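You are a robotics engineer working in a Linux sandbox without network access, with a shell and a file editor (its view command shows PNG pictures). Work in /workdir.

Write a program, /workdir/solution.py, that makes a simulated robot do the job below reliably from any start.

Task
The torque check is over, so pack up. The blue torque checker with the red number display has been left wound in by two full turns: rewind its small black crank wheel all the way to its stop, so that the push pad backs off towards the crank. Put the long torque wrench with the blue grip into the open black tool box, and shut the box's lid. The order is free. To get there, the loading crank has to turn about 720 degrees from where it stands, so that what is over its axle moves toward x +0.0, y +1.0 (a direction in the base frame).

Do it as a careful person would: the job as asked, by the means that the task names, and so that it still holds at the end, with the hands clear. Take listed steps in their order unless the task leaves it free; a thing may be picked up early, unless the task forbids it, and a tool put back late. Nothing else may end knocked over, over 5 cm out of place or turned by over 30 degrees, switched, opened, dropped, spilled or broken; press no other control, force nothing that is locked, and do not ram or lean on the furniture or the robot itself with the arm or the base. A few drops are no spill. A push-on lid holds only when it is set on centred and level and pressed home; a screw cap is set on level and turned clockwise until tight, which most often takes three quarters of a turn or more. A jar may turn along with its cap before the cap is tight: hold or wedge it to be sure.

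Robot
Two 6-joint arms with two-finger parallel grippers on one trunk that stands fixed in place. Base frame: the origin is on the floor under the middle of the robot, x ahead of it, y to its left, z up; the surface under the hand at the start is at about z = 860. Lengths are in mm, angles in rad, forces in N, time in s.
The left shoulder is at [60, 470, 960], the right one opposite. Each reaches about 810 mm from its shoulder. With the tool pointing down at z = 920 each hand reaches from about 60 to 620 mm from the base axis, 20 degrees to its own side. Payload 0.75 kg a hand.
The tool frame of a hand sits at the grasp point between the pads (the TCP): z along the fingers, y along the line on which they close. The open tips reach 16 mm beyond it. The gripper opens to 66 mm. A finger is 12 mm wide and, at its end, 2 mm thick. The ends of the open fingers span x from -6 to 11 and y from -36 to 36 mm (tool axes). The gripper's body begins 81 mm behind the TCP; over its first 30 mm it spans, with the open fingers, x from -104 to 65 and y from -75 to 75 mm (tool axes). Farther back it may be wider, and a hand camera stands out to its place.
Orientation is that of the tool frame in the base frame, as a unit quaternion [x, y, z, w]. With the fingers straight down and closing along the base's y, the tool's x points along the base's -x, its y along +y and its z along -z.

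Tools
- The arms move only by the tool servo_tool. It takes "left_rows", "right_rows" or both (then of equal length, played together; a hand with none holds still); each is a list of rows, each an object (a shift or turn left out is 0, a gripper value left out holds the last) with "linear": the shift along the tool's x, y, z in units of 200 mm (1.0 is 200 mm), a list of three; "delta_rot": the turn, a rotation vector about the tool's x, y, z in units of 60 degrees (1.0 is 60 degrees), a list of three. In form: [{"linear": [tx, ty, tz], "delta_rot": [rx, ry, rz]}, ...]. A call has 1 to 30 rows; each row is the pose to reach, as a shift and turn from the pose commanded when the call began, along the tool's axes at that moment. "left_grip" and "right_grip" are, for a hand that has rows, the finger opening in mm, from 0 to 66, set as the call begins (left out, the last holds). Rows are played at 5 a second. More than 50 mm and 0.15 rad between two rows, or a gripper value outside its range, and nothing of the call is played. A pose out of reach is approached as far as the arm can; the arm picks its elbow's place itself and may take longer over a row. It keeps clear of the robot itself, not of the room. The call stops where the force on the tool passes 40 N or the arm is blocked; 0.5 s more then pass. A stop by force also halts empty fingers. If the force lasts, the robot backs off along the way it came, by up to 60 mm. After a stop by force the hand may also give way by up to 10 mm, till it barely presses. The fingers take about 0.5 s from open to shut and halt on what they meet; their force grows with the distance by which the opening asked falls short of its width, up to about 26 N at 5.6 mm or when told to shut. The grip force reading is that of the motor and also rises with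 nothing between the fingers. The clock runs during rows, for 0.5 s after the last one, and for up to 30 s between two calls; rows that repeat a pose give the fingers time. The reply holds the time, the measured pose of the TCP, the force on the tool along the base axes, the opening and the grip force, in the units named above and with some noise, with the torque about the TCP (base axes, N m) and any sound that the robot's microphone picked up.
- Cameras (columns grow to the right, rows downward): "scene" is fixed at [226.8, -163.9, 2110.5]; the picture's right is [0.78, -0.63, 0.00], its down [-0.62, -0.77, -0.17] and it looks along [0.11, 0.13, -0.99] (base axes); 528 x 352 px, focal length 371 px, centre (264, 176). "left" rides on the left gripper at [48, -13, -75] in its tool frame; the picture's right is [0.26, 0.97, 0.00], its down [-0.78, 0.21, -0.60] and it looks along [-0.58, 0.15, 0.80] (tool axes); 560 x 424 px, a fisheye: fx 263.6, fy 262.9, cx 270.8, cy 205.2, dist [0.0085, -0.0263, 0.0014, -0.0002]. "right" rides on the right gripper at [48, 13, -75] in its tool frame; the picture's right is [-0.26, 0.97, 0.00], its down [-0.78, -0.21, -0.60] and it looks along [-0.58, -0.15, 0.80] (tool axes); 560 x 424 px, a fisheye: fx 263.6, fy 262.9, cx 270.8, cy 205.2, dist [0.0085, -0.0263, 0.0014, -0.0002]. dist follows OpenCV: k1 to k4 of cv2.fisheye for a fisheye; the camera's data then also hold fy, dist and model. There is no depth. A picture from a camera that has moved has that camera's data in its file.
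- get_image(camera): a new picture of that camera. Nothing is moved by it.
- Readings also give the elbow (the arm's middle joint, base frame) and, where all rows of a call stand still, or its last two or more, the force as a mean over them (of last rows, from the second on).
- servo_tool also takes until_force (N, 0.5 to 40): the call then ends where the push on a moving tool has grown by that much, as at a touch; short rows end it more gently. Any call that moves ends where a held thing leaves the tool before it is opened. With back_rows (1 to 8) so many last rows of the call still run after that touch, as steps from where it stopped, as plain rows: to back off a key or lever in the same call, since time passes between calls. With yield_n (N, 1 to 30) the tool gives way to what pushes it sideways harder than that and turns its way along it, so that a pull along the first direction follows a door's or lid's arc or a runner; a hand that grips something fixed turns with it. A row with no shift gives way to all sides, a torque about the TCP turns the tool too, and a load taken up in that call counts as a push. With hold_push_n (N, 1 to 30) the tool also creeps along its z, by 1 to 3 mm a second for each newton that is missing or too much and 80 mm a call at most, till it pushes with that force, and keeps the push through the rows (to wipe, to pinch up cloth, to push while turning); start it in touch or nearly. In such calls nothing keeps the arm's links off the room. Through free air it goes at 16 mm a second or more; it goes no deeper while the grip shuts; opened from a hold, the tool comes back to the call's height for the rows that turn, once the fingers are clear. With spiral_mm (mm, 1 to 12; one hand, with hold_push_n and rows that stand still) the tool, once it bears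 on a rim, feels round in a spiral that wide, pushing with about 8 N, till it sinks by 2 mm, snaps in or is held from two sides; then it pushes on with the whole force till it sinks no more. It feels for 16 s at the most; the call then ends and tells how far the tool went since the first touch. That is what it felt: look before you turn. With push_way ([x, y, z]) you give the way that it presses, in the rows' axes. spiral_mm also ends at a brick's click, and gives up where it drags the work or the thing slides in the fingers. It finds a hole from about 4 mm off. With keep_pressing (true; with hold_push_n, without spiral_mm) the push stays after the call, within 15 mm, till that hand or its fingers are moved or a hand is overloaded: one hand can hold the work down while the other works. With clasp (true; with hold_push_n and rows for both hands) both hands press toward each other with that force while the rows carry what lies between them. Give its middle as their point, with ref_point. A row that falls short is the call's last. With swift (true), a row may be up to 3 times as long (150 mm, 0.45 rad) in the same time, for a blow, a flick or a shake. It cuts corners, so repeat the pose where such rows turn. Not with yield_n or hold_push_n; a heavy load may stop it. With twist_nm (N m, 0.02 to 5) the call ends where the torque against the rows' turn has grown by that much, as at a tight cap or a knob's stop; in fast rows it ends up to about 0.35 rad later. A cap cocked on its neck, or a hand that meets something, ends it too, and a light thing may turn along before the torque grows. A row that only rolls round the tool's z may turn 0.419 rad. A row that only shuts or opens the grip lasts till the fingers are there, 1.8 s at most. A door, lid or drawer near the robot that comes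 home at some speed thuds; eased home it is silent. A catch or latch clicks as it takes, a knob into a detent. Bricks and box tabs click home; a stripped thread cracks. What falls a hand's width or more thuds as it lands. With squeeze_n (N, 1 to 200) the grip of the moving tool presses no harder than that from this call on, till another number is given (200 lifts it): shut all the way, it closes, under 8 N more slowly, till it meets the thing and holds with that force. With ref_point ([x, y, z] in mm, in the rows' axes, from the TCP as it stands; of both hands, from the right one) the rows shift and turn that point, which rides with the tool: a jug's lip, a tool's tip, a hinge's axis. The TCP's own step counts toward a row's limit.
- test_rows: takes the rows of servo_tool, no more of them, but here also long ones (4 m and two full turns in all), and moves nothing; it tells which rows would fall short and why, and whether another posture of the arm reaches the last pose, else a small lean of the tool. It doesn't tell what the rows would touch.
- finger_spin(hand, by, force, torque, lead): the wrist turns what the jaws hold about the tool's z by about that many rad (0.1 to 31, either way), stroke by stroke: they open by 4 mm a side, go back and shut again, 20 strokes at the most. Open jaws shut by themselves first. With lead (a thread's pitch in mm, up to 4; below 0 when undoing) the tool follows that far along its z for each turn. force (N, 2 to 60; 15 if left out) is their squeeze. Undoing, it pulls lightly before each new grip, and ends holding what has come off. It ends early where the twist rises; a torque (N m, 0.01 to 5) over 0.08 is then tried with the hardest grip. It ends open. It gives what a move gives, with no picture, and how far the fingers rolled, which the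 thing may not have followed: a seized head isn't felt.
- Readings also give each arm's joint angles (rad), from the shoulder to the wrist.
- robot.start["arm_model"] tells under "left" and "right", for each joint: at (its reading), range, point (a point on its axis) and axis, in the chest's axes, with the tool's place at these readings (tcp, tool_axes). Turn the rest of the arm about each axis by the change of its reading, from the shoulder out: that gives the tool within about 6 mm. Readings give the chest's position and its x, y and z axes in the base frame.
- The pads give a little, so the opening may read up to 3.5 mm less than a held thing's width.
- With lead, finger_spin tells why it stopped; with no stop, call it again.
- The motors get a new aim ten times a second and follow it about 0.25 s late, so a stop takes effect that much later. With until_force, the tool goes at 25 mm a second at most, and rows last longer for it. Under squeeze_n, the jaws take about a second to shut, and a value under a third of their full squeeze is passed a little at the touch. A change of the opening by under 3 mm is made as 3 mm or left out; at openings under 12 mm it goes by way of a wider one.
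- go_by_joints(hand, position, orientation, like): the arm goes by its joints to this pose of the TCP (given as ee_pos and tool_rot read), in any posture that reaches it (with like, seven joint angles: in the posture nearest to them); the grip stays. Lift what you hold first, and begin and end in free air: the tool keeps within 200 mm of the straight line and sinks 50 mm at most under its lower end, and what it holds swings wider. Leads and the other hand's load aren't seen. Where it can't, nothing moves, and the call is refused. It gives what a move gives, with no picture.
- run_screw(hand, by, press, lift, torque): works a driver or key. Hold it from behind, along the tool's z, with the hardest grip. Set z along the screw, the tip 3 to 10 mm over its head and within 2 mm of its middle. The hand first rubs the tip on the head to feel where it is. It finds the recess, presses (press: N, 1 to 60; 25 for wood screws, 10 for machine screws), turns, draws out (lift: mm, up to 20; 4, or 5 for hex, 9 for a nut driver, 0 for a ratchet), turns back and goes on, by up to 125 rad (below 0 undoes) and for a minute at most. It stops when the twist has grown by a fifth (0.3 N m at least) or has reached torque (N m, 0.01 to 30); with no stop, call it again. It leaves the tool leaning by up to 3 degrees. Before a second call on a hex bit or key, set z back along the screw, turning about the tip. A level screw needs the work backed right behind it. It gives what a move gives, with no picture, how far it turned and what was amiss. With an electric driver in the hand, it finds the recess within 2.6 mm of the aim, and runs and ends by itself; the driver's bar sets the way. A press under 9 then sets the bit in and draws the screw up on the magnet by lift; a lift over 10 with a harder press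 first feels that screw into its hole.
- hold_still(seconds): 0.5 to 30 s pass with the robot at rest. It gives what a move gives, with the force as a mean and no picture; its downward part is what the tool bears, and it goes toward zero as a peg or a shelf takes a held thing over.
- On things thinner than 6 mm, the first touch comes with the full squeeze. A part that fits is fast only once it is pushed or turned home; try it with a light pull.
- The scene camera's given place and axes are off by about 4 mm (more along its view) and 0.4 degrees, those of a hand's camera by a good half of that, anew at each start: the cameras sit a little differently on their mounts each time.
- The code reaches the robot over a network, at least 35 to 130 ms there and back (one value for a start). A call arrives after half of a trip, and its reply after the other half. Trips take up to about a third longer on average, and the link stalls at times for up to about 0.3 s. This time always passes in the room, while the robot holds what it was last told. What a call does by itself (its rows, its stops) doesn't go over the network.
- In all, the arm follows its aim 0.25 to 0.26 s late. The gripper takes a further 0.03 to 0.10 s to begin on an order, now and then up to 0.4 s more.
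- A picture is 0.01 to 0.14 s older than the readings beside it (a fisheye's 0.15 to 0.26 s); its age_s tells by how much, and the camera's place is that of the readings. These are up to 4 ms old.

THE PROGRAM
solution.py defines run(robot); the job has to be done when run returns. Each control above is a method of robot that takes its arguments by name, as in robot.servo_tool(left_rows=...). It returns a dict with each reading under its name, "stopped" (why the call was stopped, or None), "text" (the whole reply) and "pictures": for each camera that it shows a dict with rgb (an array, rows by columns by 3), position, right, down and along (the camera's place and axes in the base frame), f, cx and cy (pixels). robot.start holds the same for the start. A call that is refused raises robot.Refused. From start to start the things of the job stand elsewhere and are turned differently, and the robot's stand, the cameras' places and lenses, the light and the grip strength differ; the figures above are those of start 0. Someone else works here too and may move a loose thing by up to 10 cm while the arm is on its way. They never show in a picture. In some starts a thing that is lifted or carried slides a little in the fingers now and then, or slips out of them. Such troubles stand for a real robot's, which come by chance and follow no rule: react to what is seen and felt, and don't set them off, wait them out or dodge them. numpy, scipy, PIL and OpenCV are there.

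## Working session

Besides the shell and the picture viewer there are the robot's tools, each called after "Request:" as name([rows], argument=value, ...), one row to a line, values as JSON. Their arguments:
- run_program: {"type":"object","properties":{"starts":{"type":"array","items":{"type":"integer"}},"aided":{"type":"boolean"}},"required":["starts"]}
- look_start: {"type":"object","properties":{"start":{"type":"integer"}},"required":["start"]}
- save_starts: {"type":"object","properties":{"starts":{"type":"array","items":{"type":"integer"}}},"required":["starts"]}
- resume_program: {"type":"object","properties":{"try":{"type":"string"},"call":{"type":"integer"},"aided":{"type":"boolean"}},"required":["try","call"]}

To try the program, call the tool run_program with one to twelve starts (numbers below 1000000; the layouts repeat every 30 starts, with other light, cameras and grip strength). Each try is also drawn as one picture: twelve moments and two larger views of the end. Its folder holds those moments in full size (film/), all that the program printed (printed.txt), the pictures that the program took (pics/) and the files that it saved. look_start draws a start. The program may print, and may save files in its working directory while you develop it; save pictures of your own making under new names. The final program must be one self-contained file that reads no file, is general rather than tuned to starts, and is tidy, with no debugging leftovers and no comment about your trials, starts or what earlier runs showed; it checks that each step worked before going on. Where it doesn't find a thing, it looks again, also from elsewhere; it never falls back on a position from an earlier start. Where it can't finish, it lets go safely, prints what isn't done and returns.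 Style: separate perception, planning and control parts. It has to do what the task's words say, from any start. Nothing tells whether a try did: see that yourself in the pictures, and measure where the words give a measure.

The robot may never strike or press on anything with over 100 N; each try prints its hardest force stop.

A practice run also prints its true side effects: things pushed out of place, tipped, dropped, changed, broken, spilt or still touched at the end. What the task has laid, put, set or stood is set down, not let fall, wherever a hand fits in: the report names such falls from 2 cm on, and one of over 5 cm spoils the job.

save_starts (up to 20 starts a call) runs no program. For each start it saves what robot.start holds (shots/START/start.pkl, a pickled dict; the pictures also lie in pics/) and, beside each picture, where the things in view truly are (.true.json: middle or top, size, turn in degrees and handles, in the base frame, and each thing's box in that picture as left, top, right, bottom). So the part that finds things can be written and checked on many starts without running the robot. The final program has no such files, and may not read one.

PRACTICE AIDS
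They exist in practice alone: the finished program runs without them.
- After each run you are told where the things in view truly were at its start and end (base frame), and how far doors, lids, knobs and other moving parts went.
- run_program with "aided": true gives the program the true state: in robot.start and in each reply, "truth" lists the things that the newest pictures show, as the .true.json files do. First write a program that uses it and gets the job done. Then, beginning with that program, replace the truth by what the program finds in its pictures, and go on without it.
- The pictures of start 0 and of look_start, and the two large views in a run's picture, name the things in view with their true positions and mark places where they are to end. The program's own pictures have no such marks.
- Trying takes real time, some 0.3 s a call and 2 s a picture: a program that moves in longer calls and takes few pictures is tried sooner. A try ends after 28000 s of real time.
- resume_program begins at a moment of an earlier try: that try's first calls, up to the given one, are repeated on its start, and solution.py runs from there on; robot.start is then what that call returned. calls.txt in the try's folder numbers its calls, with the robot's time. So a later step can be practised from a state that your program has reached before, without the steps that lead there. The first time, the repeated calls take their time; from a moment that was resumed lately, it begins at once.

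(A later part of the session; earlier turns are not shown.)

```bash
cd /workdir; cat src/a_geometry.py src/b_things.py; cat src/cd_finders.py
```

```text
"""Packs up a torque checking bench: wrench into the tool box, lid shut, crank wound back.

The file has these parts: geometry, the things' shapes, perception, planning, control and the task itself.
Lengths are in mm and angles in rad, in the robot's base frame. Poses are 4x4 matrices.
"""
from contextlib import contextmanager
from dataclasses import dataclass, replace

import cv2
import numpy as np
from scipy.spatial.transform import Rotation

rad = np.radians
X, Y, Z = np.eye(3)


class Trouble(Exception):
    """A step did not work."""


# ======================================================================================
# Geometry
# ======================================================================================

def unit(v):
    v = np.asarray(v, float)
    return v / np.maximum(np.linalg.norm(v, axis=-1, keepdims=True), 1e-9)


def wrap(angle):
    return (angle + np.pi) % (2 * np.pi) - np.pi


def frame(position=(0, 0, 0), rotation=np.eye(3)):
    """Pose(s) from position(s) and rotation matrix(es)."""
    position, rotation = np.asarray(position, float), np.asarray(rotation, float)
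    pose = np.zeros(np.broadcast_shapes(position.shape[:-1], rotation.shape[:-2]) + (4, 4))
    pose[..., :3, :3], pose[..., :3, 3], pose[..., 3, 3] = rotation, position, 1
    return pose


def spin(vector):
    """Rotation matrix(es) of rotation vector(s)."""
    vector = np.asarray(vector, float)
    return Rotation.from_rotvec(vector.reshape(-1, 3)).as_matrix().reshape(vector.shape + (3,))


def turn(axis, angle):
    """Rotation matrix(es) about one axis."""
    return spin(np.multiply.outer(angle, axis))


def rotation_vector(rotation):
    return Rotation.from_matrix(rotation).as_rotvec()


def carry(pose, points):
    """Points (..., n, 3) given in the frame(s) `pose`, in the parent frame."""
    return points @ np.swapaxes(pose[..., :3, :3], -1, -2) + pose[..., None, :3, 3]


def shifted(pose, offset):
    return frame(pose[..., :3, 3] + offset, pose[..., :3, :3])


def flat_pose(x, y, z, yaw):
    return frame(np.stack(np.broadcast_arrays(x, y, z), -1), turn(Z, yaw))


def heading(pose):
    return np.arctan2(pose[..., 1, 0], pose[..., 0, 0])


def pose_line(start, end, step, step_turn=0.08):
    """Evenly spaced poses after `start`, up to and including `end`."""
    shift = end[:3, 3] - start[:3, 3]
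    swing = rotation_vector(end[:3, :3] @ start[:3, :3].T)
    count = int(max(1, np.ceil(np.linalg.norm(shift) / step), np.ceil(np.linalg.norm(swing) / step_turn)))
    part = np.arange(1, count + 1)[:, None] / count
    return frame(start[:3, 3] + part * shift, spin(part * swing) @ start[:3, :3])


def pose_way(corners, step, step_turn=0.08):
    """Closely spaced poses through the corners, from the first to the last."""
    legs = [pose_line(start, end, step, step_turn) for start, end in zip(corners, corners[1:])]
    return np.concatenate([corners[:1], *legs])


def lattice(*axes):
    """All combinations of the values on the axes, one per row."""
    return np.stack(np.meshgrid(*axes, indexing="ij"), -1).reshape(-1, len(axes))


POINTING_DOWN = np.column_stack([-X, Y, -Z])


# ======================================================================================
# The things of the job: their shapes and where they stand
# ======================================================================================

BENCH = 860.0


def blocks(pose, *extents):
    """Solid blocks given by their (x0, x1, y0, y1, z0, z1) in a frame, as (pose, half size) pairs."""
    spans = np.array(extents, float).reshape(-1, 3, 2)
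    return [(pose @ frame(span.mean(1)), (span[:, 1] - span[:, 0]) / 2) for span in spans]


@dataclass(frozen=True)
class Box:
    """The tool box. Its frame lies on the bench under its middle, y pointing at the hinge.

    The lid's frame lies on the hinge; the shut lid reaches out along -y and rises along z.
    """
    pose: np.ndarray
    lid: float

    HALF_LENGTH, HALF_WIDTH, RIM, FLOOR = 198.0, 102.0, 123.0, 4.0
    FLOOR_HALF_LENGTH, FLOOR_HALF_WIDTH = 188.5, 92.5
    HINGE = np.array([0.0, 106.0, 124.0])
    LID_FRONT, LID_TOP = -209.0, 52.0
    WIDE_OPEN, FALLS_FROM, ON_CATCH = rad([105, 70, 2.2])
    BODY_SOLIDS = 5

    @property
    def is_open(self):
        return self.lid > self.ON_CATCH

    def lid_pose(self, angle=None):
        return self.pose @ frame(self.HINGE, turn(-X, self.lid if angle is None else angle))

    def solids(self):
        a, b, h, front, top = self.HALF_LENGTH, self.HALF_WIDTH, self.RIM, self.LID_FRONT, self.LID_TOP
        body = blocks(self.pose, (-a - 3, a + 3, -b - 5, -b + 3, 0, h), (-a - 3, a + 3, b - 3, b + 3, 0, h),
                      (-a - 3, -a + 3, -b, b, 0, h), (a - 3, a + 3, -b, b, 0, h), (-a, a, -b, b, 0, self.FLOOR))
        lid = blocks(self.lid_pose(), (-a, a, front, 0, top - 4, top), (-a, a, front - 4, front + 3, -6, top - 6),
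                     (-a - 3, -a + 3, front, 0, 0, top), (a - 3, a + 3, front, 0, 0, top),
                     (-a, a, -6, 0, 0, top), (-80, 80, -122, -92, top, top + 35))
        return body + lid

    def holds(self, points):
        """Tells for each point whether it lies within the walls."""
        return (np.abs(carry(np.linalg.inv(self.pose), points)[..., :2]) < (self.HALF_LENGTH, self.HALF_WIDTH)).all(-1)


@dataclass(frozen=True)
class Wrench:
    """The torque wrench. Its frame lies in its middle, x pointing at the blue grip."""
    pose: np.ndarray

    HALF_LENGTH, RADIUS, SHAFT_RADIUS, GRIP_FROM, HEAD_TO = 166.0, 13.0, 8.0, 57.0, -138.0
    BALANCE = 3.0

    def ends(self):
        return carry(self.pose, np.outer([-1, 1], X) * self.HALF_LENGTH)

    def solids(self):
        a, r = self.HALF_LENGTH, self.RADIUS
        return blocks(self.pose, (-a, a, -r, r, -r, r))


@dataclass(frozen=True)
class Checker:
    """The torque checker. Its frame lies on the crank's axle, x pointing along it into the checker.

    The crank's angle counts from the peg being on top, in the sense that winds the pad back.
    """
    pose: np.ndarray

    THROW, PEG_RADIUS, PEG_SPAN = 35.0, 8.0, (-68.0, -16.0)
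    WHEEL_RADIUS, WHEEL_SPAN = 43.4, (-16.0, -5.3)
    PLATE = (39.0, 234.0, -116.0, 375.0, -53.0, -16.7)
    BEARING = (49.0, 77.5, -24.7, 24.7, -16.7, 13.0)
    ANVIL = (126.0, 149.4, -24.7, 24.7, -16.7, 13.0)
    DISPLAY = (175.0, 240.0, 55.0, 285.0, -25.0, 95.0)
    RAILS, RAIL_RADIUS = ((83.4, -6.0), (129.6, -6.0)), 3.1
    AXLE_HEIGHT = 55.0

    @classmethod
    def peg(cls, angle, x):
        """Point(s) on the peg's axis, in the checker's frame."""
        return np.stack(np.broadcast_arrays(x, cls.THROW * np.sin(angle), cls.THROW * np.cos(angle)), -1)

    def solids(self, with_crank=True):
        r = self.WHEEL_RADIUS
        crank = [(self.PEG_SPAN[0], 55, -r, r, -r, r)] if with_crank else []
        return blocks(self.pose, self.PLATE, (49, 160, -45, 345, -25, 25), self.DISPLAY, *crank)

    def surroundings(self):
        """The walls and cabinets behind and beside it."""
        return blocks(self.pose, (275, 2000, -2000, 2000, -500, 2000), (-2000, 2000, 520, 2000, -500, 2000))


BENCH_SOLIDS = blocks(np.eye(4), (-2000, 2000, -2000, 2000, 0, BENCH))


def solids_of(*things):
    """The solids of those things whose place is known."""
    return [solid for thing in things if thing is not None for solid in thing.solids()]


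def alike(one, other):
    """Tells whether two sightings of a thing (None where it was not seen) agree within the cameras' errors."""
    if one is None or other is None:
        return one is other
    return (np.linalg.norm(one.pose[:3, 3] - other.pose[:3, 3]) < 12
            and abs(wrap(heading(one.pose) - heading(other.pose))) < rad(6))


# ---- finding things with the scene camera ----------------------------------------------

BENCH_X, BENCH_Y = (200, 760), (-700, 700)


def bench_guesses(view, layer, probes, suits, step, step_turn):
    """The places and headings (x, y, heading) on the bench where a layer's values at the probe points suit."""
    cells, guesses = lattice(np.arange(*BENCH_X, step), np.arange(*BENCH_Y, step), [0]), []
    for yaw in np.arange(0, 2 * np.pi, step_turn):
        values = view.look_up(layer, cells[:, None] + probes @ turn(Z, yaw).T)
        guesses.append(cells[suits(values)] + yaw * Z)
    return np.vstack(guesses)


def grey_layer(view):
    return (view.shades[COOL] > -1.5) & (view.shades[COOL] < 0.8)


def find_box(view, last=None):
    """The box, or None. Shut, it has few features, so it is sought only about where and as it `last` stood."""
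    opened, shut, step, step_turn = OpenBoxModel(), ShutBoxModel(), 18, rad(7.5)
    probes = lattice((-130, 0, 130), (-50, 50), [BENCH + 80])
    places = bench_guesses(view, grey_layer(view), probes, lambda grey: grey.mean(1) > 0.8, step, step_turn)
    open_guesses = likely_guesses(view, opened, np.insert(places, 3, Box.WIDE_OPEN, 1), (step, step, step_turn, 1), 4)
    shut_guesses = []
    if last is not None:
        place = (*last.pose[:2, 3], heading(last.pose))
        near = (np.linalg.norm(places[:, :2] - place[:2], axis=1) < 120) & (np.cos(places[:, 2] - place[2]) > 0.8)
        open_guesses += [(*place, lid) for lid in rad([105, 88, 70])]
        shut_guesses = [place, *likely_guesses(view, shut, places[near], (step, step, step_turn), 3)]
    model, fit = opened, best_fit(view, opened, open_guesses, (12, 12, 0.08, 0.1))
    shut_fit = best_fit(view, shut, shut_guesses, (12, 12, 0.08))
    if fit.weight < opened.LEAST_WEIGHT or shut_fit.quality > 0.85 * fit.quality:
        model, fit = shut, shut_fit
    if fit.weight < model.LEAST_WEIGHT:
        return None
    box = model.thing(fit.values)
    return box if fit.quality > (0.3 if alike(last, box) else 0.36) else None


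def find_checker(view, around):
    model, step, step_turn, height = CheckerModel(around), 14, rad(6), BENCH + Checker.AXLE_HEIGHT
    probes = lattice((60, 190), (-90, -45, 45, 90), [height + Checker.PLATE[-1]])
    places = bench_guesses(view, view.shades[BLUE] > 1, probes, lambda blue: blue.mean(1) > 0.3, step, step_turn)
    guesses = likely_guesses(view, model, np.insert(places, 2, height, 1), (step, step, 1, step_turn), 6)
    fit = best_fit(view, model, guesses, (10, 10, 0, 0.06))
    return model.thing(fit.values) if fit.quality > 0.3 else None


def find_wrench(view, box, around, last=None):
    """The wrench lying on the bench or in the box, or None. A hand may hide its grip, so `last` gives guesses too."""
    step, step_turn, height = 7, rad(4), BENCH + Wrench.RADIUS
    on_grip, beside_grip = [(90, 0), (140, 0)], [(90, -32), (90, 32), (140, -32), (140, 32), (35, 0), (195, 0)]
    places = bench_guesses(view, view.shades[BLUE], np.insert(on_grip + beside_grip, 2, height, 1),
                           lambda blue: blue[:, :2].max(1) > 2 * blue[:, 2:].max(1) + 0.6, step, step_turn)
    if last is not None:
        slid = carry(last.pose, lattice(*[np.arange(-105, 106, step)] * 2, [0]))
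        places = np.vstack([places, np.insert(slid[:, :2], 2, heading(last.pose), 1)])
    guesses = np.insert(places, [2, 3], (height, 0), 1)
    inside, fits = box.holds(carry(flat_pose(*guesses[:, :4].T), np.outer(np.linspace(-130, 130, 5), X))), []
    for chrome, some in ((COOL, guesses[~inside.any(1)]), (LIGHT, guesses[inside.all(1)] + (0, 0, box.FLOOR, 0, 0))):
        model = WrenchModel(chrome, around + box.solids())
        fits.append(best_fit(view, model, likely_guesses(view, model, some, (step, step, 1, step_turn, 1), 5),
                             (8, 8, 0, 0.08, 0)))
    fit = max(fits, key=lambda fit: fit.merit)
    if fit.quality < 0.35:
        return None
    wrench = model.thing(fit.values)
    return wrench if fit.merit > (6 if alike(last, wrench) else 15) else None


def find_clutter(view, known):
    """Blocks around the small grey things on the bench that are none of the known solids."""
    step, height = 6, 66
    xs, ys = np.arange(*BENCH_X, step), np.arange(*BENCH_Y, step)
    cells = lattice(xs, ys, [BENCH + height / 2])
    grown = [(pose, half + 14) for pose, half in known]
    grey = view.look_up(grey_layer(view), cells) & ~crosses(view.pose[:3, 3], cells, grown, view.robot_spheres)
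    grey = cv2.morphologyEx(np.uint8(grey).reshape(len(xs), len(ys)), cv2.MORPH_OPEN, np.ones((5, 5)))
    clutter = []
    for border in cv2.findContours(grey, cv2.RETR_EXTERNAL, cv2.CHAIN_APPROX_SIMPLE)[0]:
        middle, size, degrees = cv2.minAreaRect(np.float32(border[:, 0, ::-1] * step + (xs[0], ys[0])))
        if max(size) < 220:
            x, y = np.divide(size, 2)
            clutter += blocks(flat_pose(*middle, BENCH, rad(degrees)), (-x, x, -y, y, 0, height))
    return clutter


def free_slides(view, wrench):
    """The shifts by which the lying wrench can slide over bare wood. Its ends may jut out over the bench's front."""
    red, green, blue = np.moveaxis(cv2.blur(view.rgb, (2, 2)), -1, 0)
    wood = (blue < 0.8 * red) & (green > 0.45 * (red + blue))
    xs = np.arange(100, BENCH_X[1], 4)
    rows = view.look_up(wood, lattice(xs, np.arange(*BENCH_Y, 20), [BENCH])).reshape(len(xs), -1)
    front = xs[np.argmax(rows.mean(1) > 0.15)]
    size = np.array([Wrench.HALF_LENGTH, Wrench.RADIUS]) + 6
    footprint = lattice(np.linspace(-size[0], size[0], 30), np.linspace(-size[1], size[1], 4), [0])
    distance, bearing = lattice((45, 90), rad(np.arange(0, 360, 30))).T
    shifts = distance[:, None] * (turn(Z, bearing) @ X)
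    swept = footprint + np.multiply.outer(np.linspace(0.1, 1, 10), shifts)[:, :, None]
    places = carry(wrench.pose, swept)
    jutting = (places[..., 0] < front + 8) & (np.abs(footprint[:, 0]) > 120)
    free = view.look_up(wood, places) | jutting | (np.abs(swept[..., :2]) < size + 3).all(-1)
    return shifts[(~free).sum((0, 2)) <= 3] @ wrench.pose[:3, :3].T


# ---- close looks with a hand's camera --------------------------------------------------

def align_view(view, tool, box):
    """Turns a hand's camera to where it sees the open box in its known place, if it shows enough of it."""
    model, errors = Askew(OpenBoxModel(), tool), rad(np.arange(-9, 10, 1.5))
    place = np.array([*box.pose[:2, 3], heading(box.pose), box.lid])
    turned = lattice(*place[:, None], errors, errors, errors)
    guesses = likely_guesses(view, model, turned, (1, 1, 1, 1, *[rad(1.5)] * 3), 3)
    fit = best_fit(view, model, guesses, (6, 6, 0, 0.02, 0.03, 0.03, 0.03))
    if fit.quality > 0.28 and fit.weight > 25:
        view.pose = box.pose @ np.linalg.inv(model.poses(fit.values)[0]) @ view.pose


def sight_crank(view, tool, checker, around):
    """The checker where the arm's readings would have it, and its crank's angle; or None."""
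    model, errors = Askew(CheckerModel(around), tool), rad(np.arange(-15, 16, 3))
    guesses, ray = [], unit(checker.pose[:3, 3] - view.pose[:3, 3])
    for farther in (-14, 0, 14):
        place = np.array([*checker.pose[:3, 3] + farther * ray, heading(checker.pose)])
        turned = lattice(*place[:, None], errors, errors, errors)
        guesses += likely_guesses(view, model, turned, (1, 1, 1, 1, *[rad(3)] * 3), 2)
    fit = best_fit(view, model, guesses, (8, 8, 8, 0, 0.04, 0.04, 0.04))
    if fit.quality < 0.35:
        return None
    return CheckerModel.thing(fit.values[:-3]), peg_angle(view, model.poses(fit.values)[0])


def peg_angle(view, pose):
    """The crank's angle at which the picture shows the strongest streaks along the chrome peg."""
    angles = rad(np.arange(-180, 180, 2))
    axes = carry(pose, Checker.peg(angles[:, None], np.linspace(*Checker.PEG_SPAN, 16)[1:-1]))
    across = unit(np.cross(axes - view.pose[:3, 3], pose[:3, 0]))
    offsets = np.linspace(-1.25, 1.25, 21) * Checker.PEG_RADIUS
    profiles = view.look_up(view.shades[LIGHT], axes + np.multiply.outer(offsets, across)).mean(-1)
    streaks = np.abs(np.diff(profiles, axis=0)).sum(0)
    return angles[np.argmax(sum(np.roll(streaks, k) for k in range(-2, 3)))]


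def sight_lying_wrench(view, wrench, chrome):
    """The wrench moved sideways and turned to where the arm's readings would have it, or None."""
    model, offsets, turns = WrenchModel(chrome, base=wrench.pose), np.arange(-36, 37, 6), rad(np.arange(-12, 13, 3))
    guesses = likely_guesses(view, model, lattice(offsets, offsets, [0], turns, turns[1::3]), (6, 6, 1, rad(3), 1), 4)
    fit = best_fit(view, model, guesses, (8, 8, 0, 0.05, 0.06))
    near = fit.quality > 0.3 and fit.weight > 25 and (np.abs(fit.values[[0, 1, 3]]) < (32, 32, 0.15)).all()
    return model.thing(fit.values * (0, 1, 0, 1, 0)) if near else None


def held_wrench_droop(before, after, wrench):
    """By what angle the wrench has tipped in the fingers between two views of the camera on that hand."""
    points = lattice(np.arange(-160, 161, 2), np.arange(-12, 13, 1.5), [0])
    points = points[(np.abs(points[:, 1]) < Wrench.SHAFT_RADIUS - 1) | (points[:, 0] > Wrench.GRIP_FROM)]
    points = points[after.look_up(before.shades[LIGHT], carry(wrench.pose, points)) > 0]
    tips = rad(np.arange(-45, 46, 3))
    level, tipped = carry(wrench.pose, points), carry(wrench.pose @ frame(rotation=turn(Y, tips)), points)
    change = sum((after.look_up(after.shades[shade], tipped) - after.look_up(before.shades[shade], level)) ** 2
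                 for shade in (COOL, LIGHT))
    return tips[np.argmin((change / (change + 4)).mean(1))]


def held_wrench_slide(view, wrench, around):
    """How far along its shaft the carried wrench is from where it is expected; 0 if that can't be seen."""
    model = WrenchModel(LIGHT, around, wrench.pose)
    guesses = lattice(np.arange(-48, 49, 4), np.arange(-24, 25, 4), [0], rad(np.arange(-10, 11, 2)), [0])
    fit = best_fit(view, model, likely_guesses(view, model, guesses, (4, 4, 1, rad(2), 1), 3), (6, 6, 0, 0.03, 0))
    return fit.values[0] if fit.quality > 0.35 and fit.weight > 20 else 0.0
```

```bash
cd /workdir; cat dev/dbg.py; cat lg.py; grep -n "" runs/039_start99/log.txt | cut -c1-260 | sed -n 1,140p
```

```text
# ---------------- development logging (not part of the final program) ----------------
import sys, traceback
np.set_printoptions(precision=1,suppress=True,linewidth=250)
_LOG=open('log.txt','w')
_print=print
def log(*a): _print(*a,file=_LOG,flush=True)
KNOWN={}; NCALL=[0]
def _note(rep):
    t=rep.get('truth')
    if t:
        if isinstance(t,dict): t=t.get('things',t)
        KNOWN.update({x['name']:x for x in t})
def _state(arm):
    if not KNOWN: return ''
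    w=KNOWN.get('torque wrench'); b=KNOWN.get('tool box'); l=KNOWN.get('tool box lid'); c=KNOWN.get('loading crank')
    s=''
    if w: s+=' W%s %.0f/%.0f p%.0f'%([int(v) for v in w['centre']],w['yaw'],w['tilt'],np.degrees(np.arcsin(np.clip((w['foot_top_z'][1]-w['foot_top_z'][0]-27)/332,0,1))))
    if b: s+=' B%s %.0f L%.1f'%([int(v) for v in b['centre'][:2]],b['yaw'],l['now'] if l else -1)
    if c and arm.side=='left' and np.linalg.norm(arm.pose[:3,3]-c['pivot'])<150: s=' C%.1f peg%s'%(720-c['now'],carry(np.linalg.inv(arm.pose),np.array(c['handles'],float))[0])
    return s
_p=Arm._play
def _play(self,commands,**o):
    NCALL[0]+=1
    if NCALL[0]>520: raise SystemExit
    r=_p(self,commands,**o); _note(self.reading); R=self.reading
    st=[f.name for f in traceback.extract_stack()[:-1] if f.name not in('run','_run','_run_module_as_main','is_done','carry_out','work','attempt','_attempt','follow','<module>','_run_code','_run_module_code','run_path','main')][-3:]
    ex=[l for l in R['text'].split('\n') if not l.startswith(('left','right','chest','time_s','stops so far'))]
    log('%.0f'%R['time_s'],self.side[0],'>'.join(st),len(commands),self.pose[:3,3],'o%.1f'%self.opening,'F',np.array(R[self.side+'_force']).round().astype(int),'e%.2f'%self.kin.elbow_bend(self.joints),_state(self),*[e[:90] for e in ex])
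    return r
Arm._play=_play
import pickle
_LAGS=open('lags.pkl','wb'); _at=Arm.attempt
def _attempt(self,poses,*a,**k):
    q0=self.joints; r=_at(self,poses,*a,**k)
    st=[f.name for f in traceback.extract_stack()[:-1]][-5:]
    pickle.dump((self.side,st,r,q0,self.kin.joints(np.array(poses)),self.kin.joints(self.commanded),self.joints,self.sense.copy(),self.opening,self.pose,np.array(self.reading[self.side+'_force'])),_LAGS); _LAGS.flush()
    return r
Arm.attempt=_attempt
_LAST=[None]
_bf=best_fit
def best_fit(*a):
    f=_bf(*a); _LAST.append(f); return f
def _wrap(name):
    fn=globals()[name]
    def g(*a,**k):
        if name=='plan_pick' and traceback.extract_stack()[-2].name=='plan_sliding': return fn(*a,**k)
        del _LAST[:]; r=fn(*a,**k); fits=['w%.0f q%.2f %s'%(f.weight,f.quality,'' if f.values is None or name.startswith('find') else np.array2string(f.values,precision=2)) for f in _LAST]
        d=r
        if isinstance(r,(Box,Wrench,Checker)): d='%s %.1f %s'%(r.pose[:3,3],np.degrees(heading(r.pose)),'lid %.0f'%np.degrees(r.lid) if isinstance(r,Box) else '')
        elif name=='sight_crank' and r: d='%s a%.0f true %s'%(r[0].pose[:3,3],np.degrees(r[1]),KNOWN.get('loading crank',{}).get('pivot'))
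        elif name=='held_wrench_droop': d='%.0f'%np.degrees(r)
        elif name=='plan_cranking': d='%.0f %s %s'%(r[0],r[1],np.degrees(r[2]))
        elif name in('plan_pick',) and r[1]: d='%.0f %s z%s x%s'%(r[0],r[1],np.array2string(r[2][:3,2],precision=2),r[2][:3,0])
        elif name=='plan_sliding': d='%.0f %s'%(r[0],r[1] and (r[1],r[2][0][:3,3],r[2][0][:3,2],r[2][1]))
        elif name.startswith('plan') and r[1]: d='%.0f %s %s z%s'%(r[0],r[1],r[2][[0,-1],:3,3].round().tolist(),r[2][0,:3,2])
        log('  #',name,d,*fits); return r
    globals()[name]=g
for _n in 'find_box find_checker find_wrench sight_crank sight_lying_wrench held_wrench_slide held_wrench_droop plan_pick plan_sliding plan_tipping plan_pressing plan_cranking'.split(): _wrap(_n)
def print(*a): _print(*a); log('!!',*a)
_run=run
def run(robot):
    _note(robot.start); _run(robot)
import sys,glob,re
# usage: lg.py RUN [pattern] : compact log; consecutive lines of one step are merged
def show(d,pat=None,full=False):
    L=open(d+'/log.txt').read().split('\n'); out=[]; prev=None; n=0
    for l in L:
        l=l.replace('_run_module_as_main>','').replace('>settle>move','>settle').replace('settle>move','settle'); l=re.sub(r' +',' ',l).replace('[ ','[').replace('. ',' ').replace(' ]',']')
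        w=l.split(' ')
        key=w[2] if len(w)>3 and w[0].isdigit() else None
        note=key and re.search('heard|stopped|left the',l)
        if key and key==prev and not full and not note and not last_note: n+=1; out[-1]=l+' x%d'%n
        else: n=1; out.append(l)
        prev=key; last_note=note
    for l in out:
        if not pat or re.search(pat,l): print(l[:210])
if __name__=='__main__':
    full='-f' in sys.argv; a=[x for x in sys.argv if x!='-f']
    for d in sorted(glob.glob('/workdir/runs/%s_*'%a[1])): print('==',d[14:]); show(d,a[2] if len(a)>2 else None,full)
1:  # find_box [375.1 172.2 860. ] 82.4 lid 105 w128 q0.59  w0 q0.00 
2:  # find_checker [467.1 434.1 915. ] -0.3  w224 q0.64 
3:  # find_wrench [429.7 -97.  873. ] 176.2  w82 q0.62  w0 q0.00 
4:  # plan_pick -4 right z[-0.64 -0.2  -0.74] x[ 0.8 -0.2 -0.6]
5:  # plan_sliding 5 ('right', array([140. ,   1.2,   3.8]), array([ 0. , -0.3, -1. ]), array([ 19.9, -40.4,   0. ]))
6:14 r slide>approach>grip 4 [ 300.1 -470.4 1157.9] o49.9 F [-2 -2 -1] e1.39  W[441, -108, 873] 177/0 p0 B[383, 160] 82 L105.0
7:19 r approach>travel>travel 20 [289.9 -90.8 983.4] o49.9 F [2 3 7] e1.49  W[441, -108, 873] 177/0 p0 B[383, 160] 82 L105.0
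8:  # find_box [375.  172.1 860. ] 82.4 lid 105 w128 q0.59  w87 q0.27 
9:  # find_wrench [428.6 -97.1 873. ] 176.5  w53 q0.45  w0 q0.00 
10:24 r approach>settle>move 4 [288.4 -90.4 928.4] o49.9 F [1 3 7] e1.60  W[441, -108, 873] 177/0 p0 B[383, 160] 82 L105.0
11:25 r approach>settle>move 1 [289.1 -90.4 927.7] o49.9 F [-3 -3 -4] e1.60  W[441, -108, 873] 177/0 p0 B[383, 160] 82 L105.0
12:26 r approach>settle>move 1 [290.7 -89.2 932.1] o49.9 F [ 1  1 -7] e1.59  W[441, -108, 873] 177/0 p0 B[383, 160] 82 L105.0
13:  # find_box [375.  172.2 860. ] 82.4 lid 105 w128 q0.59  w87 q0.27 
14:  # find_wrench [427.5 -97.2 873. ] 176.4  w56 q0.45  w0 q0.00 
15:  # sight_lying_wrench [ 427.6 -127.5  873. ] 170.5  w80 q0.43 [18.42 30.56  0.   -0.1  -0.17]
16:31 r approach>settle>move 2 [ 291.  -106.8  923.4] o49.9 F [10 14  0] e1.68  W[441, -108, 873] 177/0 p0 B[383, 160] 82 L105.0
17:32 r slide>come_down>grip 4 [ 291.5 -107.4  922.9] o40.2 F [10 13 -1] e1.69  W[441, -108, 873] 177/0 p0 B[383, 160] 82 L105.0
18:34 r slide>come_down>move 4 [ 291.2 -106.7  898.1] o40.2 F [2 2 6] e1.72  W[441, -108, 873] 177/0 p0 B[383, 160] 82 L105.0
19:35 r slide>come_down>touch_down 1 [ 290.8 -106.2  893.6] o40.2 F [3 2 8] e1.72  W[441, -108, 873] 177/0 p0 B[383, 160] 82 L105.0
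20:36 r slide>come_down>touch_down 1 [ 290.4 -107.   889.5] o40.2 F [2 2 6] e1.73  W[441, -108, 873] 177/0 p0 B[383, 160] 82 L105.0
21:36 r slide>come_down>touch_down 1 [ 290.3 -106.   886.4] o40.2 F [2 0 9] e1.73  W[441, -108, 873] 177/0 p0 B[383, 160] 82 L105.0
22:37 r slide>come_down>touch_down 1 [ 290.5 -105.9  886.4] o40.6 F [ 3  3 17] e1.74  W[441, -108, 873] 177/0 p0 B[383, 160] 82 L105.0
23:38 r slide>come_down>touch_down 1 [ 290.6 -105.6  886.5] o41.0 F [ 0 -3 24] e1.74  W[441, -108, 873] 177/0 p0 B[383, 160] 82 L105.0
24:39 r come_down>touch_down>relax 1 [ 290.5 -105.9  886.8] o40.6 F [-1  0 -3] e1.74  W[441, -108, 873] 177/0 p0 B[383, 160] 82 L105.0
25:41 r come_down>pinch>grip 4 [ 290.6 -105.3  887. ] o27.3 F [-2 -2 -1] e1.74  W[441, -108, 873] 177/0 p0 B[383, 160] 82 L105.0
26:42 r come_down>pinch>touch_down 1 [ 291.  -104.6  885. ] o27.3 F [ 2  3 17] e1.75  W[441, -108, 873] 176/0 p0 B[383, 160] 82 L105.0
27:42 r come_down>pinch>touch_down 1 [ 291.3 -104.7  885. ] o27.7 F [-1 -1 19] e1.75  W[441, -108, 873] 176/0 p0 B[383, 160] 82 L105.0
28:43 r come_down>pinch>touch_down 1 [ 291.3 -104.7  884.9] o27.7 F [-4 -7 25] e1.75  W[441, -108, 873] 176/0 p0 B[383, 160] 82 L105.0
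29:44 r pinch>touch_down>relax 1 [ 291.2 -105.   885.2] o26.9 F [-4 -4 -3] e1.75  W[441, -108, 873] 176/0 p0 B[383, 160] 82 L105.0
30:46 r come_down>pinch>grip 4 [ 291.3 -104.9  885.3] o25.0 F [-3 -2  1] e1.75  W[441, -108, 873] 176/0 p0 B[383, 160] 82 L105.0
31:46 r slide>move 1 [ 292.1 -105.4  886.9] o24.2 F [-2 -2 -9] e1.74  W[442, -106, 874] 177/3 p0 B[383, 160] 82 L105.0
32:49 r slide>move 8 [ 310.3 -145.8  886.4] o23.8 F [10 13 -1] e1.82  W[460, -139, 874] -180/6 p1 B[383, 160] 82 L105.0
33:50 r slide>leave>grip 4 [ 311.4 -147.3  887.2] o39.8 F [ 3  6 -6] e1.82  W[460, -141, 873] -180/0 p0 B[383, 160] 82 L105.0
34:52 r slide>leave>move 5 [ 313.7 -147.4  949.6] o39.8 F [-1  1 -9] e1.72  W[460, -141, 873] -180/0 p0 B[383, 160] 82 L105.0
35:56 r withdraw>travel>travel 17 [ 298.  -465.6 1161.3] o39.8 F [ 0  1 -9] e1.39  W[460, -141, 873] -180/0 p0 B[383, 160] 82 L105.0
36:  # find_box [375.  172.2 860. ] 82.5 lid 105 w128 q0.59  w87 q0.28 
37:  # find_checker [467.1 433.9 915. ] -0.3  w224 q0.64 
38:  # find_wrench [ 447.9 -131.1  873. ] 178.9  w82 q0.60  w0 q0.00 
39:  # plan_pick 4 right z[-0.64  0.   -0.77] x[ 0.8 -0.  -0.6]
40:  # plan_sliding 6 ('right', array([40. ,  0.6,  4. ]), array([ 0. , -0.2, -1. ]), array([-23.3, -38.5,   0. ]))
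41:71 r take>approach>grip 4 [ 296.3 -466.9 1164.5] o49.9 F [ 4  1 -2] e1.39  W[460, -141, 873] -180/0 p0 B[383, 160] 82 L105.0
42:75 r approach>travel>travel 19 [ 441.2 -135.1  981.1] o49.9 F [-4 -6  2] e1.42  W[460, -141, 873] -180/0 p0 B[383, 160] 82 L105.0
43:  # find_box [375.  172.2 860. ] 82.5 lid 105 w128 q0.59  w87 q0.27 
44:  # find_wrench [ 447.5 -129.5  873. ] -179.9  w28 q0.60  w0 q0.00 
45:80 r approach>settle>move 4 [ 442.3 -131.9  930.1] o49.9 F [1 3 7] e1.50  W[460, -141, 873] -180/0 p0 B[383, 160] 83 L105.0
46:  # find_box [375.  172.3 860. ] 82.5 lid 105 w128 q0.59  w87 q0.27 
47:  # find_wrench [ 446.7 -129.8  873. ] -179.8  w30 q0.60  w0 q0.00 
48:  # sight_lying_wrench None w65 q0.34 [-22.04  24.82   0.    -0.16  -0.3 ]
49:85 r approach>settle>move 1 [ 443.6 -133.1  922.4] o49.9 F [ 0 -1  9] e1.52  W[460, -141, 873] -180/0 p0 B[383, 161] 83 L105.0
50:87 r take>come_down>grip 4 [ 444.3 -132.9  922.5] o39.8 F [ 0  0 10] e1.52  W[460, -141, 873] -180/0 p0 B[383, 161] 83 L105.0
51:88 r take>come_down>move 4 [ 447.5 -128.8  919.8] o39.8 F [ -6 -10  22] e1.53  W[460, -141, 873] -180/0 p0 B[384, 164] 83 L105.0
52:89 r take>come_down>touch_down 1 [ 447.9 -128.4  919.6] o39.8 F [-3 -8 25] e1.53  W[460, -141, 873] -180/0 p0 B[384, 164] 83 L105.0
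53:90 r come_down>touch_down>relax 1 [ 448.3 -128.3  919.8] o39.8 F [-4 -6  1] e1.53  W[460, -141, 873] -180/0 p0 B[384, 164] 83 L105.0
54:91 r come_down>pinch>grip 4 [ 448.4 -128.3  920.1] o26.9 F [-3 -5  0] e1.53  W[460, -141, 873] -180/0 p0 B[384, 164] 83 L105.0
55:92 r come_down>pinch>touch_down 1 [ 449.2 -127.3  919.4] o26.9 F [ 0 -1 12] e1.53  W[460, -141, 873] -180/0 p0 B[384, 164] 83 L105.0
56:93 r come_down>pinch>touch_down 1 [ 449.7 -127.1  918.9] o26.9 F [-2 -2 14] e1.53  W[460, -141, 873] -180/0 p0 B[385, 165] 83 L105.0
57:94 r pinch>touch_down>relax 1 [ 449.7 -127.2  919. ] o26.9 F [-5 -8 -2] e1.53  W[460, -141, 873] -180/0 p0 B[385, 165] 83 L105.0
58:96 r come_down>pinch>grip 4 [ 449.9 -127.3  919.2] o0.0 F [-3 -6 -1] e1.53  W[460, -141, 873] -180/0 p0 B[385, 165] 83 L105.0
59:97 r take>leave>grip 4 [ 449.7 -127.   918.8] o40.2 F [-3 -4 -1] e1.53  W[460, -141, 873] -180/0 p0 B[385, 165] 83 L105.0
60:99 r take>leave>move 5 [ 449.3 -125.6  976.2] o40.2 F [ 0 -1 -9] e1.44  W[460, -141, 873] -180/0 p0 B[385, 165] 83 L105.0
61:!! Trouble: the wrench is not in the fingers
62:103 r withdraw>travel>travel 19 [ 298.7 -466.7 1163.3] o40.2 F [ 0  1 -9] e1.38  W[460, -141, 873] -180/0 p0 B[385, 165] 83 L105.0
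63:  # find_box [376.6 177.  860. ] 83.0 lid 105 w128 q0.59  w87 q0.29 
64:  # find_checker [467.2 434.2 915. ] -0.3  w219 q0.64 
65:  # find_wrench [ 448.  -130.3  873. ] 179.3  w82 q0.60  w0 q0.00 
66:  # plan_pick 0 right z[-0.64  0.   -0.77] x[ 0.8 -0.  -0.6]
67:  # plan_sliding 1 ('right', array([90.,  0.,  4.]), array([ 0.,  0., -1.]), array([-23. , -38.7,   0. ]))
68:117 r take>approach>grip 4 [ 297.4 -468.  1166.2] o49.9 F [5 0 1] e1.38  W[460, -141, 873] -180/0 p0 B[385, 165] 83 L105.0
69:122 r approach>travel>travel 19 [ 440.3 -131.2  980.4] o49.9 F [-3 -3  3] e1.41  W[460, -141, 873] -180/0 p0 B[385, 165] 83 L105.0
70:  # find_box [376.5 176.9 860. ] 83.0 lid 105 w128 q0.59  w87 q0.27 
71:  # find_wrench [ 446.8 -130.   873. ] -179.8  w28 q0.61  w0 q0.00 
72:127 r approach>settle>move 4 [ 440.9 -128.9  927.9] o49.9 F [2 4 6] e1.50  W[460, -141, 873] -180/0 p0 B[385, 165] 83 L105.0
73:128 r approach>settle>move 1 [ 442.2 -130.3  927.5] o49.9 F [ 7 11 -2] e1.50  W[460, -141, 873] -180/0 p0 B[385, 165] 83 L105.0
74:128 r approach>settle>move 1 [ 441.8 -130.3  928.9] o49.9 F [ 3  4 -7] e1.50  W[460, -141, 873] -180/0 p0 B[385, 165] 83 L105.0
75:  # find_box [376.4 177.  860. ] 83.0 lid 105 w128 q0.59  w87 q0.27 
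76:  # find_wrench [ 446.8 -129.9  873. ] -179.7  w30 q0.60  w0 q0.00 
77:  # sight_lying_wrench None w63 q0.35 [-19.05  25.56   0.    -0.16  -0.3 ]
78:134 r approach>settle>move 1 [ 443.4 -129.4  923.7] o49.9 F [2 3 6] e1.51  W[460, -141, 873] -180/0 p0 B[385, 165] 83 L105.0
79:135 r take>come_down>grip 4 [ 443.6 -129.5  923.1] o40.2 F [0 2 7] e1.51  W[460, -141, 873] -180/0 p0 B[385, 165] 83 L105.0
80:137 r take>come_down>move 4 [ 446.4 -126.   919.8] o40.2 F [-2  0 20] e1.53  W[460, -141, 873] -180/0 p0 B[385, 165] 83 L105.0
81:138 r take>come_down>touch_down 1 [ 447.3 -125.1  919.4] o40.2 F [-1  0 24] e1.53  W[460, -141, 873] -180/0 p0 B[385, 165] 83 L105.0
82:138 r come_down>touch_down>relax 1 [ 447.3 -125.2  919.7] o40.2 F [0 2 0] e1.53  W[460, -141, 873] -180/0 p0 B[385, 165] 83 L105.0
83:140 r come_down>pinch>grip 4 [ 447.4 -125.5  919.7] o26.9 F [ 0  3 -2] e1.53  W[460, -141, 873] -180/0 p0 B[385, 165] 83 L105.0
84:141 r come_down>pinch>touch_down 1 [ 448.6 -125.4  919.1] o26.9 F [2 5 9] e1.54  W[460, -141, 873] -180/0 p0 B[385, 165] 83 L105.0
85:142 r come_down>pinch>touch_down 1 [ 448.8 -125.2  918.8] o26.9 F [ 1  3 10] e1.54  W[460, -141, 873] -180/0 p0 B[385, 165] 83 L105.0
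86:142 r pinch>touch_down>relax 1 [ 448.5 -125.2  918.6] o26.9 F [-1  2 -3] e1.54  W[460, -141, 873] -180/0 p0 B[385, 165] 83 L105.0
87:144 r come_down>pinch>grip 4 [ 448.4 -125.9  919. ] o0.0 F [-1  0 -2] e1.54  W[460, -141, 873] -180/0 p0 B[385, 165] 83 L105.0
88:146 r take>leave>grip 4 [ 448.8 -126.1  918.9] o40.2 F [ 1  2 -2] e1.54  W[460, -141, 873] -180/0 p0 B[385, 165] 83 L105.0
89:147 r take>leave>move 5 [ 448.9 -126.8  979.2] o40.2 F [ 0 -2 -9] e1.45  W[460, -141, 873] -180/0 p0 B[385, 165] 83 L105.0
90:!! Trouble: the wrench is not in the fingers
91:152 r withdraw>travel>travel 19 [ 297.5 -467.8 1164.6] o40.2 F [ 0  2 -9] e1.39  W[460, -141, 873] -180/0 p0 B[385, 165] 83 L105.0
92:153 r travel>settle>move 1 [ 299.2 -469.1 1161.4] o40.2 F [-5  0 -5] e1.38  W[460, -141, 873] -180/0 p0 B[385, 165] 83 L105.0
93:  # find_box [376.9 177.7 860. ] 83.1 lid 105 w128 q0.59  w87 q0.29 
94:  # find_checker [467.2 434.3 915. ] -0.3  w216 q0.64 
95:  # find_wrench [ 447.9 -131.1  873. ] 178.8  w82 q0.60  w0 q0.00 
96:  # plan_pick -0 right z[-0.64  0.   -0.77] x[ 0.8 -0.  -0.6]
97:  # plan_sliding 1 ('right', array([90.,  0.,  4.]), array([ 0.,  0., -1.]), array([-23.3, -38.5,   0. ]))
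98:169 r take>approach>grip 4 [ 299.7 -469.5 1161.1] o49.9 F [-1  0  3] e1.38  W[460, -141, 873] -180/0 p0 B[385, 165] 83 L105.0
99:174 r approach>travel>travel 19 [ 442.2 -133.4  980.9] o49.9 F [-3 -3  3] e1.41  W[460, -141, 873] -180/0 p0 B[385, 165] 83 L105.0
100:  # find_box [376.8 177.6 860. ] 83.0 lid 105 w128 q0.59  w87 q0.26 
101:  # find_wrench [ 447.1 -129.7  873. ] -179.7  w28 q0.60  w0 q0.00 
102:179 r approach>settle>move 4 [ 441.6 -131.2  928.6] o49.9 F [2 2 6] e1.50  W[460, -141, 873] -180/0 p0 B[385, 165] 83 L105.0
103:  # find_box [376.8 177.6 860. ] 83.0 lid 105 w128 q0.59  w87 q0.28 
104:  # find_wrench [ 446.7 -129.7  873. ] -179.8  w30 q0.60  w0 q0.00 
105:  # sight_lying_wrench [ 447.4 -153.5  873. ] 172.6  w55 q0.35 [ 6.17 22.33  0.   -0.11 -0.18]
106:185 r approach>settle>move 2 [ 442.2 -155.5  916.3] o49.9 F [10 14 -4] e1.54  W[460, -141, 873] -180/0 p0 B[385, 165] 83 L105.0
107:186 r approach>settle>move 1 [ 441.9 -154.3  920.5] o49.9 F [-1 -1 -9] e1.54  W[460, -141, 873] -180/0 p0 B[385, 165] 83 L105.0
108:188 r take>come_down>grip 4 [ 442.  -153.7  921.7] o40.2 F [ 1  0 -7] e1.54  W[460, -141, 873] -180/0 p0 B[385, 165] 83 L105.0
109:189 r take>come_down>move 3 [ 443.5 -151.9  900.9] o40.2 F [2 2 6] e1.56  W[460, -141, 873] -180/0 p0 B[385, 165] 83 L105.0
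110:190 r take>come_down>touch_down 1 [ 443.1 -152.3  896.1] o40.2 F [2 2 6] e1.57  W[460, -141, 873] -180/0 p0 B[385, 165] 83 L105.0
111:190 r take>come_down>touch_down 1 [ 442.2 -152.2  892.9] o40.2 F [2 3 6] e1.58  W[460, -141, 873] -180/0 p0 B[385, 165] 83 L105.0
112:191 r take>come_down>touch_down 1 [ 442.2 -151.5  888.8] o40.2 F [2 3 6] e1.58  W[460, -141, 873] -180/0 p0 B[385, 165] 83 L105.0
113:192 r take>come_down>touch_down 1 [ 442.4 -151.3  884.6] o40.2 F [1 2 6] e1.58  W[460, -141, 873] -180/0 p0 B[385, 165] 83 L105.0
114:193 r take>come_down>touch_down 1 [ 442.7 -151.2  880.4] o40.2 F [0 4 6] e1.59  W[460, -141, 873] -180/0 p0 B[385, 165] 83 L105.0
115:194 r take>come_down>touch_down 1 [ 442.4 -151.8  876.3] o40.2 F [2 4 6] e1.59  W[460, -141, 873] -180/0 p0 B[385, 165] 83 L105.0
116:195 r take>come_down>touch_down 1 [ 443.3 -152.5  873.5] o40.2 F [1 2 6] e1.59  W[460, -141, 873] -180/0 p0 B[385, 165] 83 L105.0
117:196 r take>come_down>touch_down 1 [ 444.1 -152.4  871.5] o39.8 F [-1  1 10] e1.59  W[460, -141, 873] -180/0 p0 B[385, 165] 83 L105.0
118:196 r take>come_down>touch_down 1 [ 444.1 -151.9  870.9] o38.2 F [-2  2 14] e1.59  W[460, -141, 873] -180/0 p0 B[385, 165] 83 L105.0
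119:197 r come_down>touch_down>relax 1 [ 444.7 -151.1  871.6] o40.2 F [ 1  3 -2] e1.59  W[460, -141, 873] -180/0 p0 B[385, 165] 83 L105.0
120:199 r come_down>pinch>grip 4 [ 445.9 -152.2  871.6] o27.3 F [ 3  3 -3] e1.59  W[461, -136, 873] -180/0 p0 B[385, 165] 83 L105.0
121:200 r come_down>pinch>touch_down 1 [ 447.5 -151.1  871.4] o27.3 F [0 2 7] e1.59  W[461, -135, 873] -180/0 p0 B[385, 165] 83 L105.0
122:200 r come_down>pinch>touch_down 1 [ 447.9 -151.5  870.5] o26.9 F [ 1  2 10] e1.60  W[461, -135, 873] -180/0 p0 B[385, 165] 83 L105.0
123:201 r pinch>touch_down>relax 1 [ 447.9 -151.4  870.8] o26.9 F [-2 -4 -3] e1.60  W[461, -134, 873] -180/0 p0 B[385, 165] 83 L105.0
124:203 r come_down>pinch>grip 4 [ 448.4 -152.   870.9] o15.6 F [-2 -4 -1] e1.60  W[461, -130, 873] -180/0 p0 B[385, 165] 83 L105.0
125:204 r feel_for_grip>regrip>grip 4 [ 448.7 -151.7  871.4] o36.7 F [ 0 -2 -2] e1.60  W[461, -130, 873] -180/0 p0 B[385, 165] 83 L105.0
126:206 r feel_for_grip>regrip>move 4 [ 420.7 -148.1  875.1] o36.7 F [10 12 -6] e1.66  W[461, -130, 873] -180/0 p0 B[385, 165] 83 L105.0
127:208 r regrip>pinch>grip 4 [ 419.7 -148.9  875.8] o26.5 F [ 5  4 -6] e1.66  W[461, -130, 873] -180/0 p0 B[385, 165] 83 L105.0
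128:208 r regrip>pinch>touch_down 1 [ 419.7 -148.2  873.8] o26.9 F [1 2 7] e1.67  W[461, -130, 873] -180/0 p0 B[385, 165] 83 L105.0
129:209 r regrip>pinch>touch_down 1 [ 420.3 -148.8  870.5] o26.9 F [ -6 -11   5] e1.67  W[461, -129, 873] -180/0 p0 B[385, 165] 83 L105.0
130:210 r regrip>pinch>touch_down 1 [ 420.9 -148.2  870.1] o26.1 F [-10 -13  11] e1.67  W[461, -128, 873] 180/0 p0 B[385, 165] 83 L105.0
131:211 r pinch>touch_down>relax 1 [ 421.3 -147.5  870.6] o26.5 F [ 2  3 -4] e1.67  W[461, -128, 873] 180/0 p0 B[385, 165] 83 L105.0
132:213 r regrip>pinch>grip 4 [ 422.4 -147.8  871.8] o18.3 F [ 1 -2  0] e1.67  W[461, -126, 873] 179/0 p0 B[385, 165] 83 L105.0
133:214 r feel_for_grip>regrip>grip 4 [ 422.2 -146.6  871.6] o37.4 F [ 2  2 -2] e1.67  W[461, -126, 873] 179/0 p0 B[385, 165] 83 L105.0
134:215 r feel_for_grip>regrip>move 2 [ 410.1 -146.6  875.1] o37.4 F [10 13 -8] e1.68  W[461, -126, 873] 179/0 p0 B[385, 165] 83 L105.0
135:217 r regrip>pinch>grip 4 [ 409.6 -147.1  875.2] o27.3 F [ 9 11 -6] e1.68  W[461, -126, 873] 179/0 p0 B[385, 165] 83 L105.0
136:218 r regrip>pinch>touch_down 1 [ 410.  -145.8  874.3] o27.3 F [1 2 6] e1.69  W[461, -126, 873] 179/0 p0 B[385, 165] 83 L105.0
137:219 r regrip>pinch>touch_down 1 [ 409.9 -146.1  870.3] o26.9 F [1 2 8] e1.69  W[461, -126, 873] 179/0 p0 B[385, 165] 83 L105.0
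138:219 r regrip>pinch>touch_down 1 [ 410.1 -146.   870.1] o26.9 F [-6 -5 11] e1.69  W[461, -126, 873] 179/0 p0 B[385, 165] 83 L105.0
139:220 r pinch>touch_down>relax 1 [ 410.1 -145.9  870.4] o27.3 F [ 1  5 -2] e1.69  W[461, -126, 873] 179/0 p0 B[385, 165] 83 L105.0
140:222 r regrip>pinch>grip 4 [ 410.3 -145.8  870.5] o22.6 F [-1  0  0] e1.69  W[461, -124, 873] 179/0 p0 B[385, 165] 83 L105.0
```

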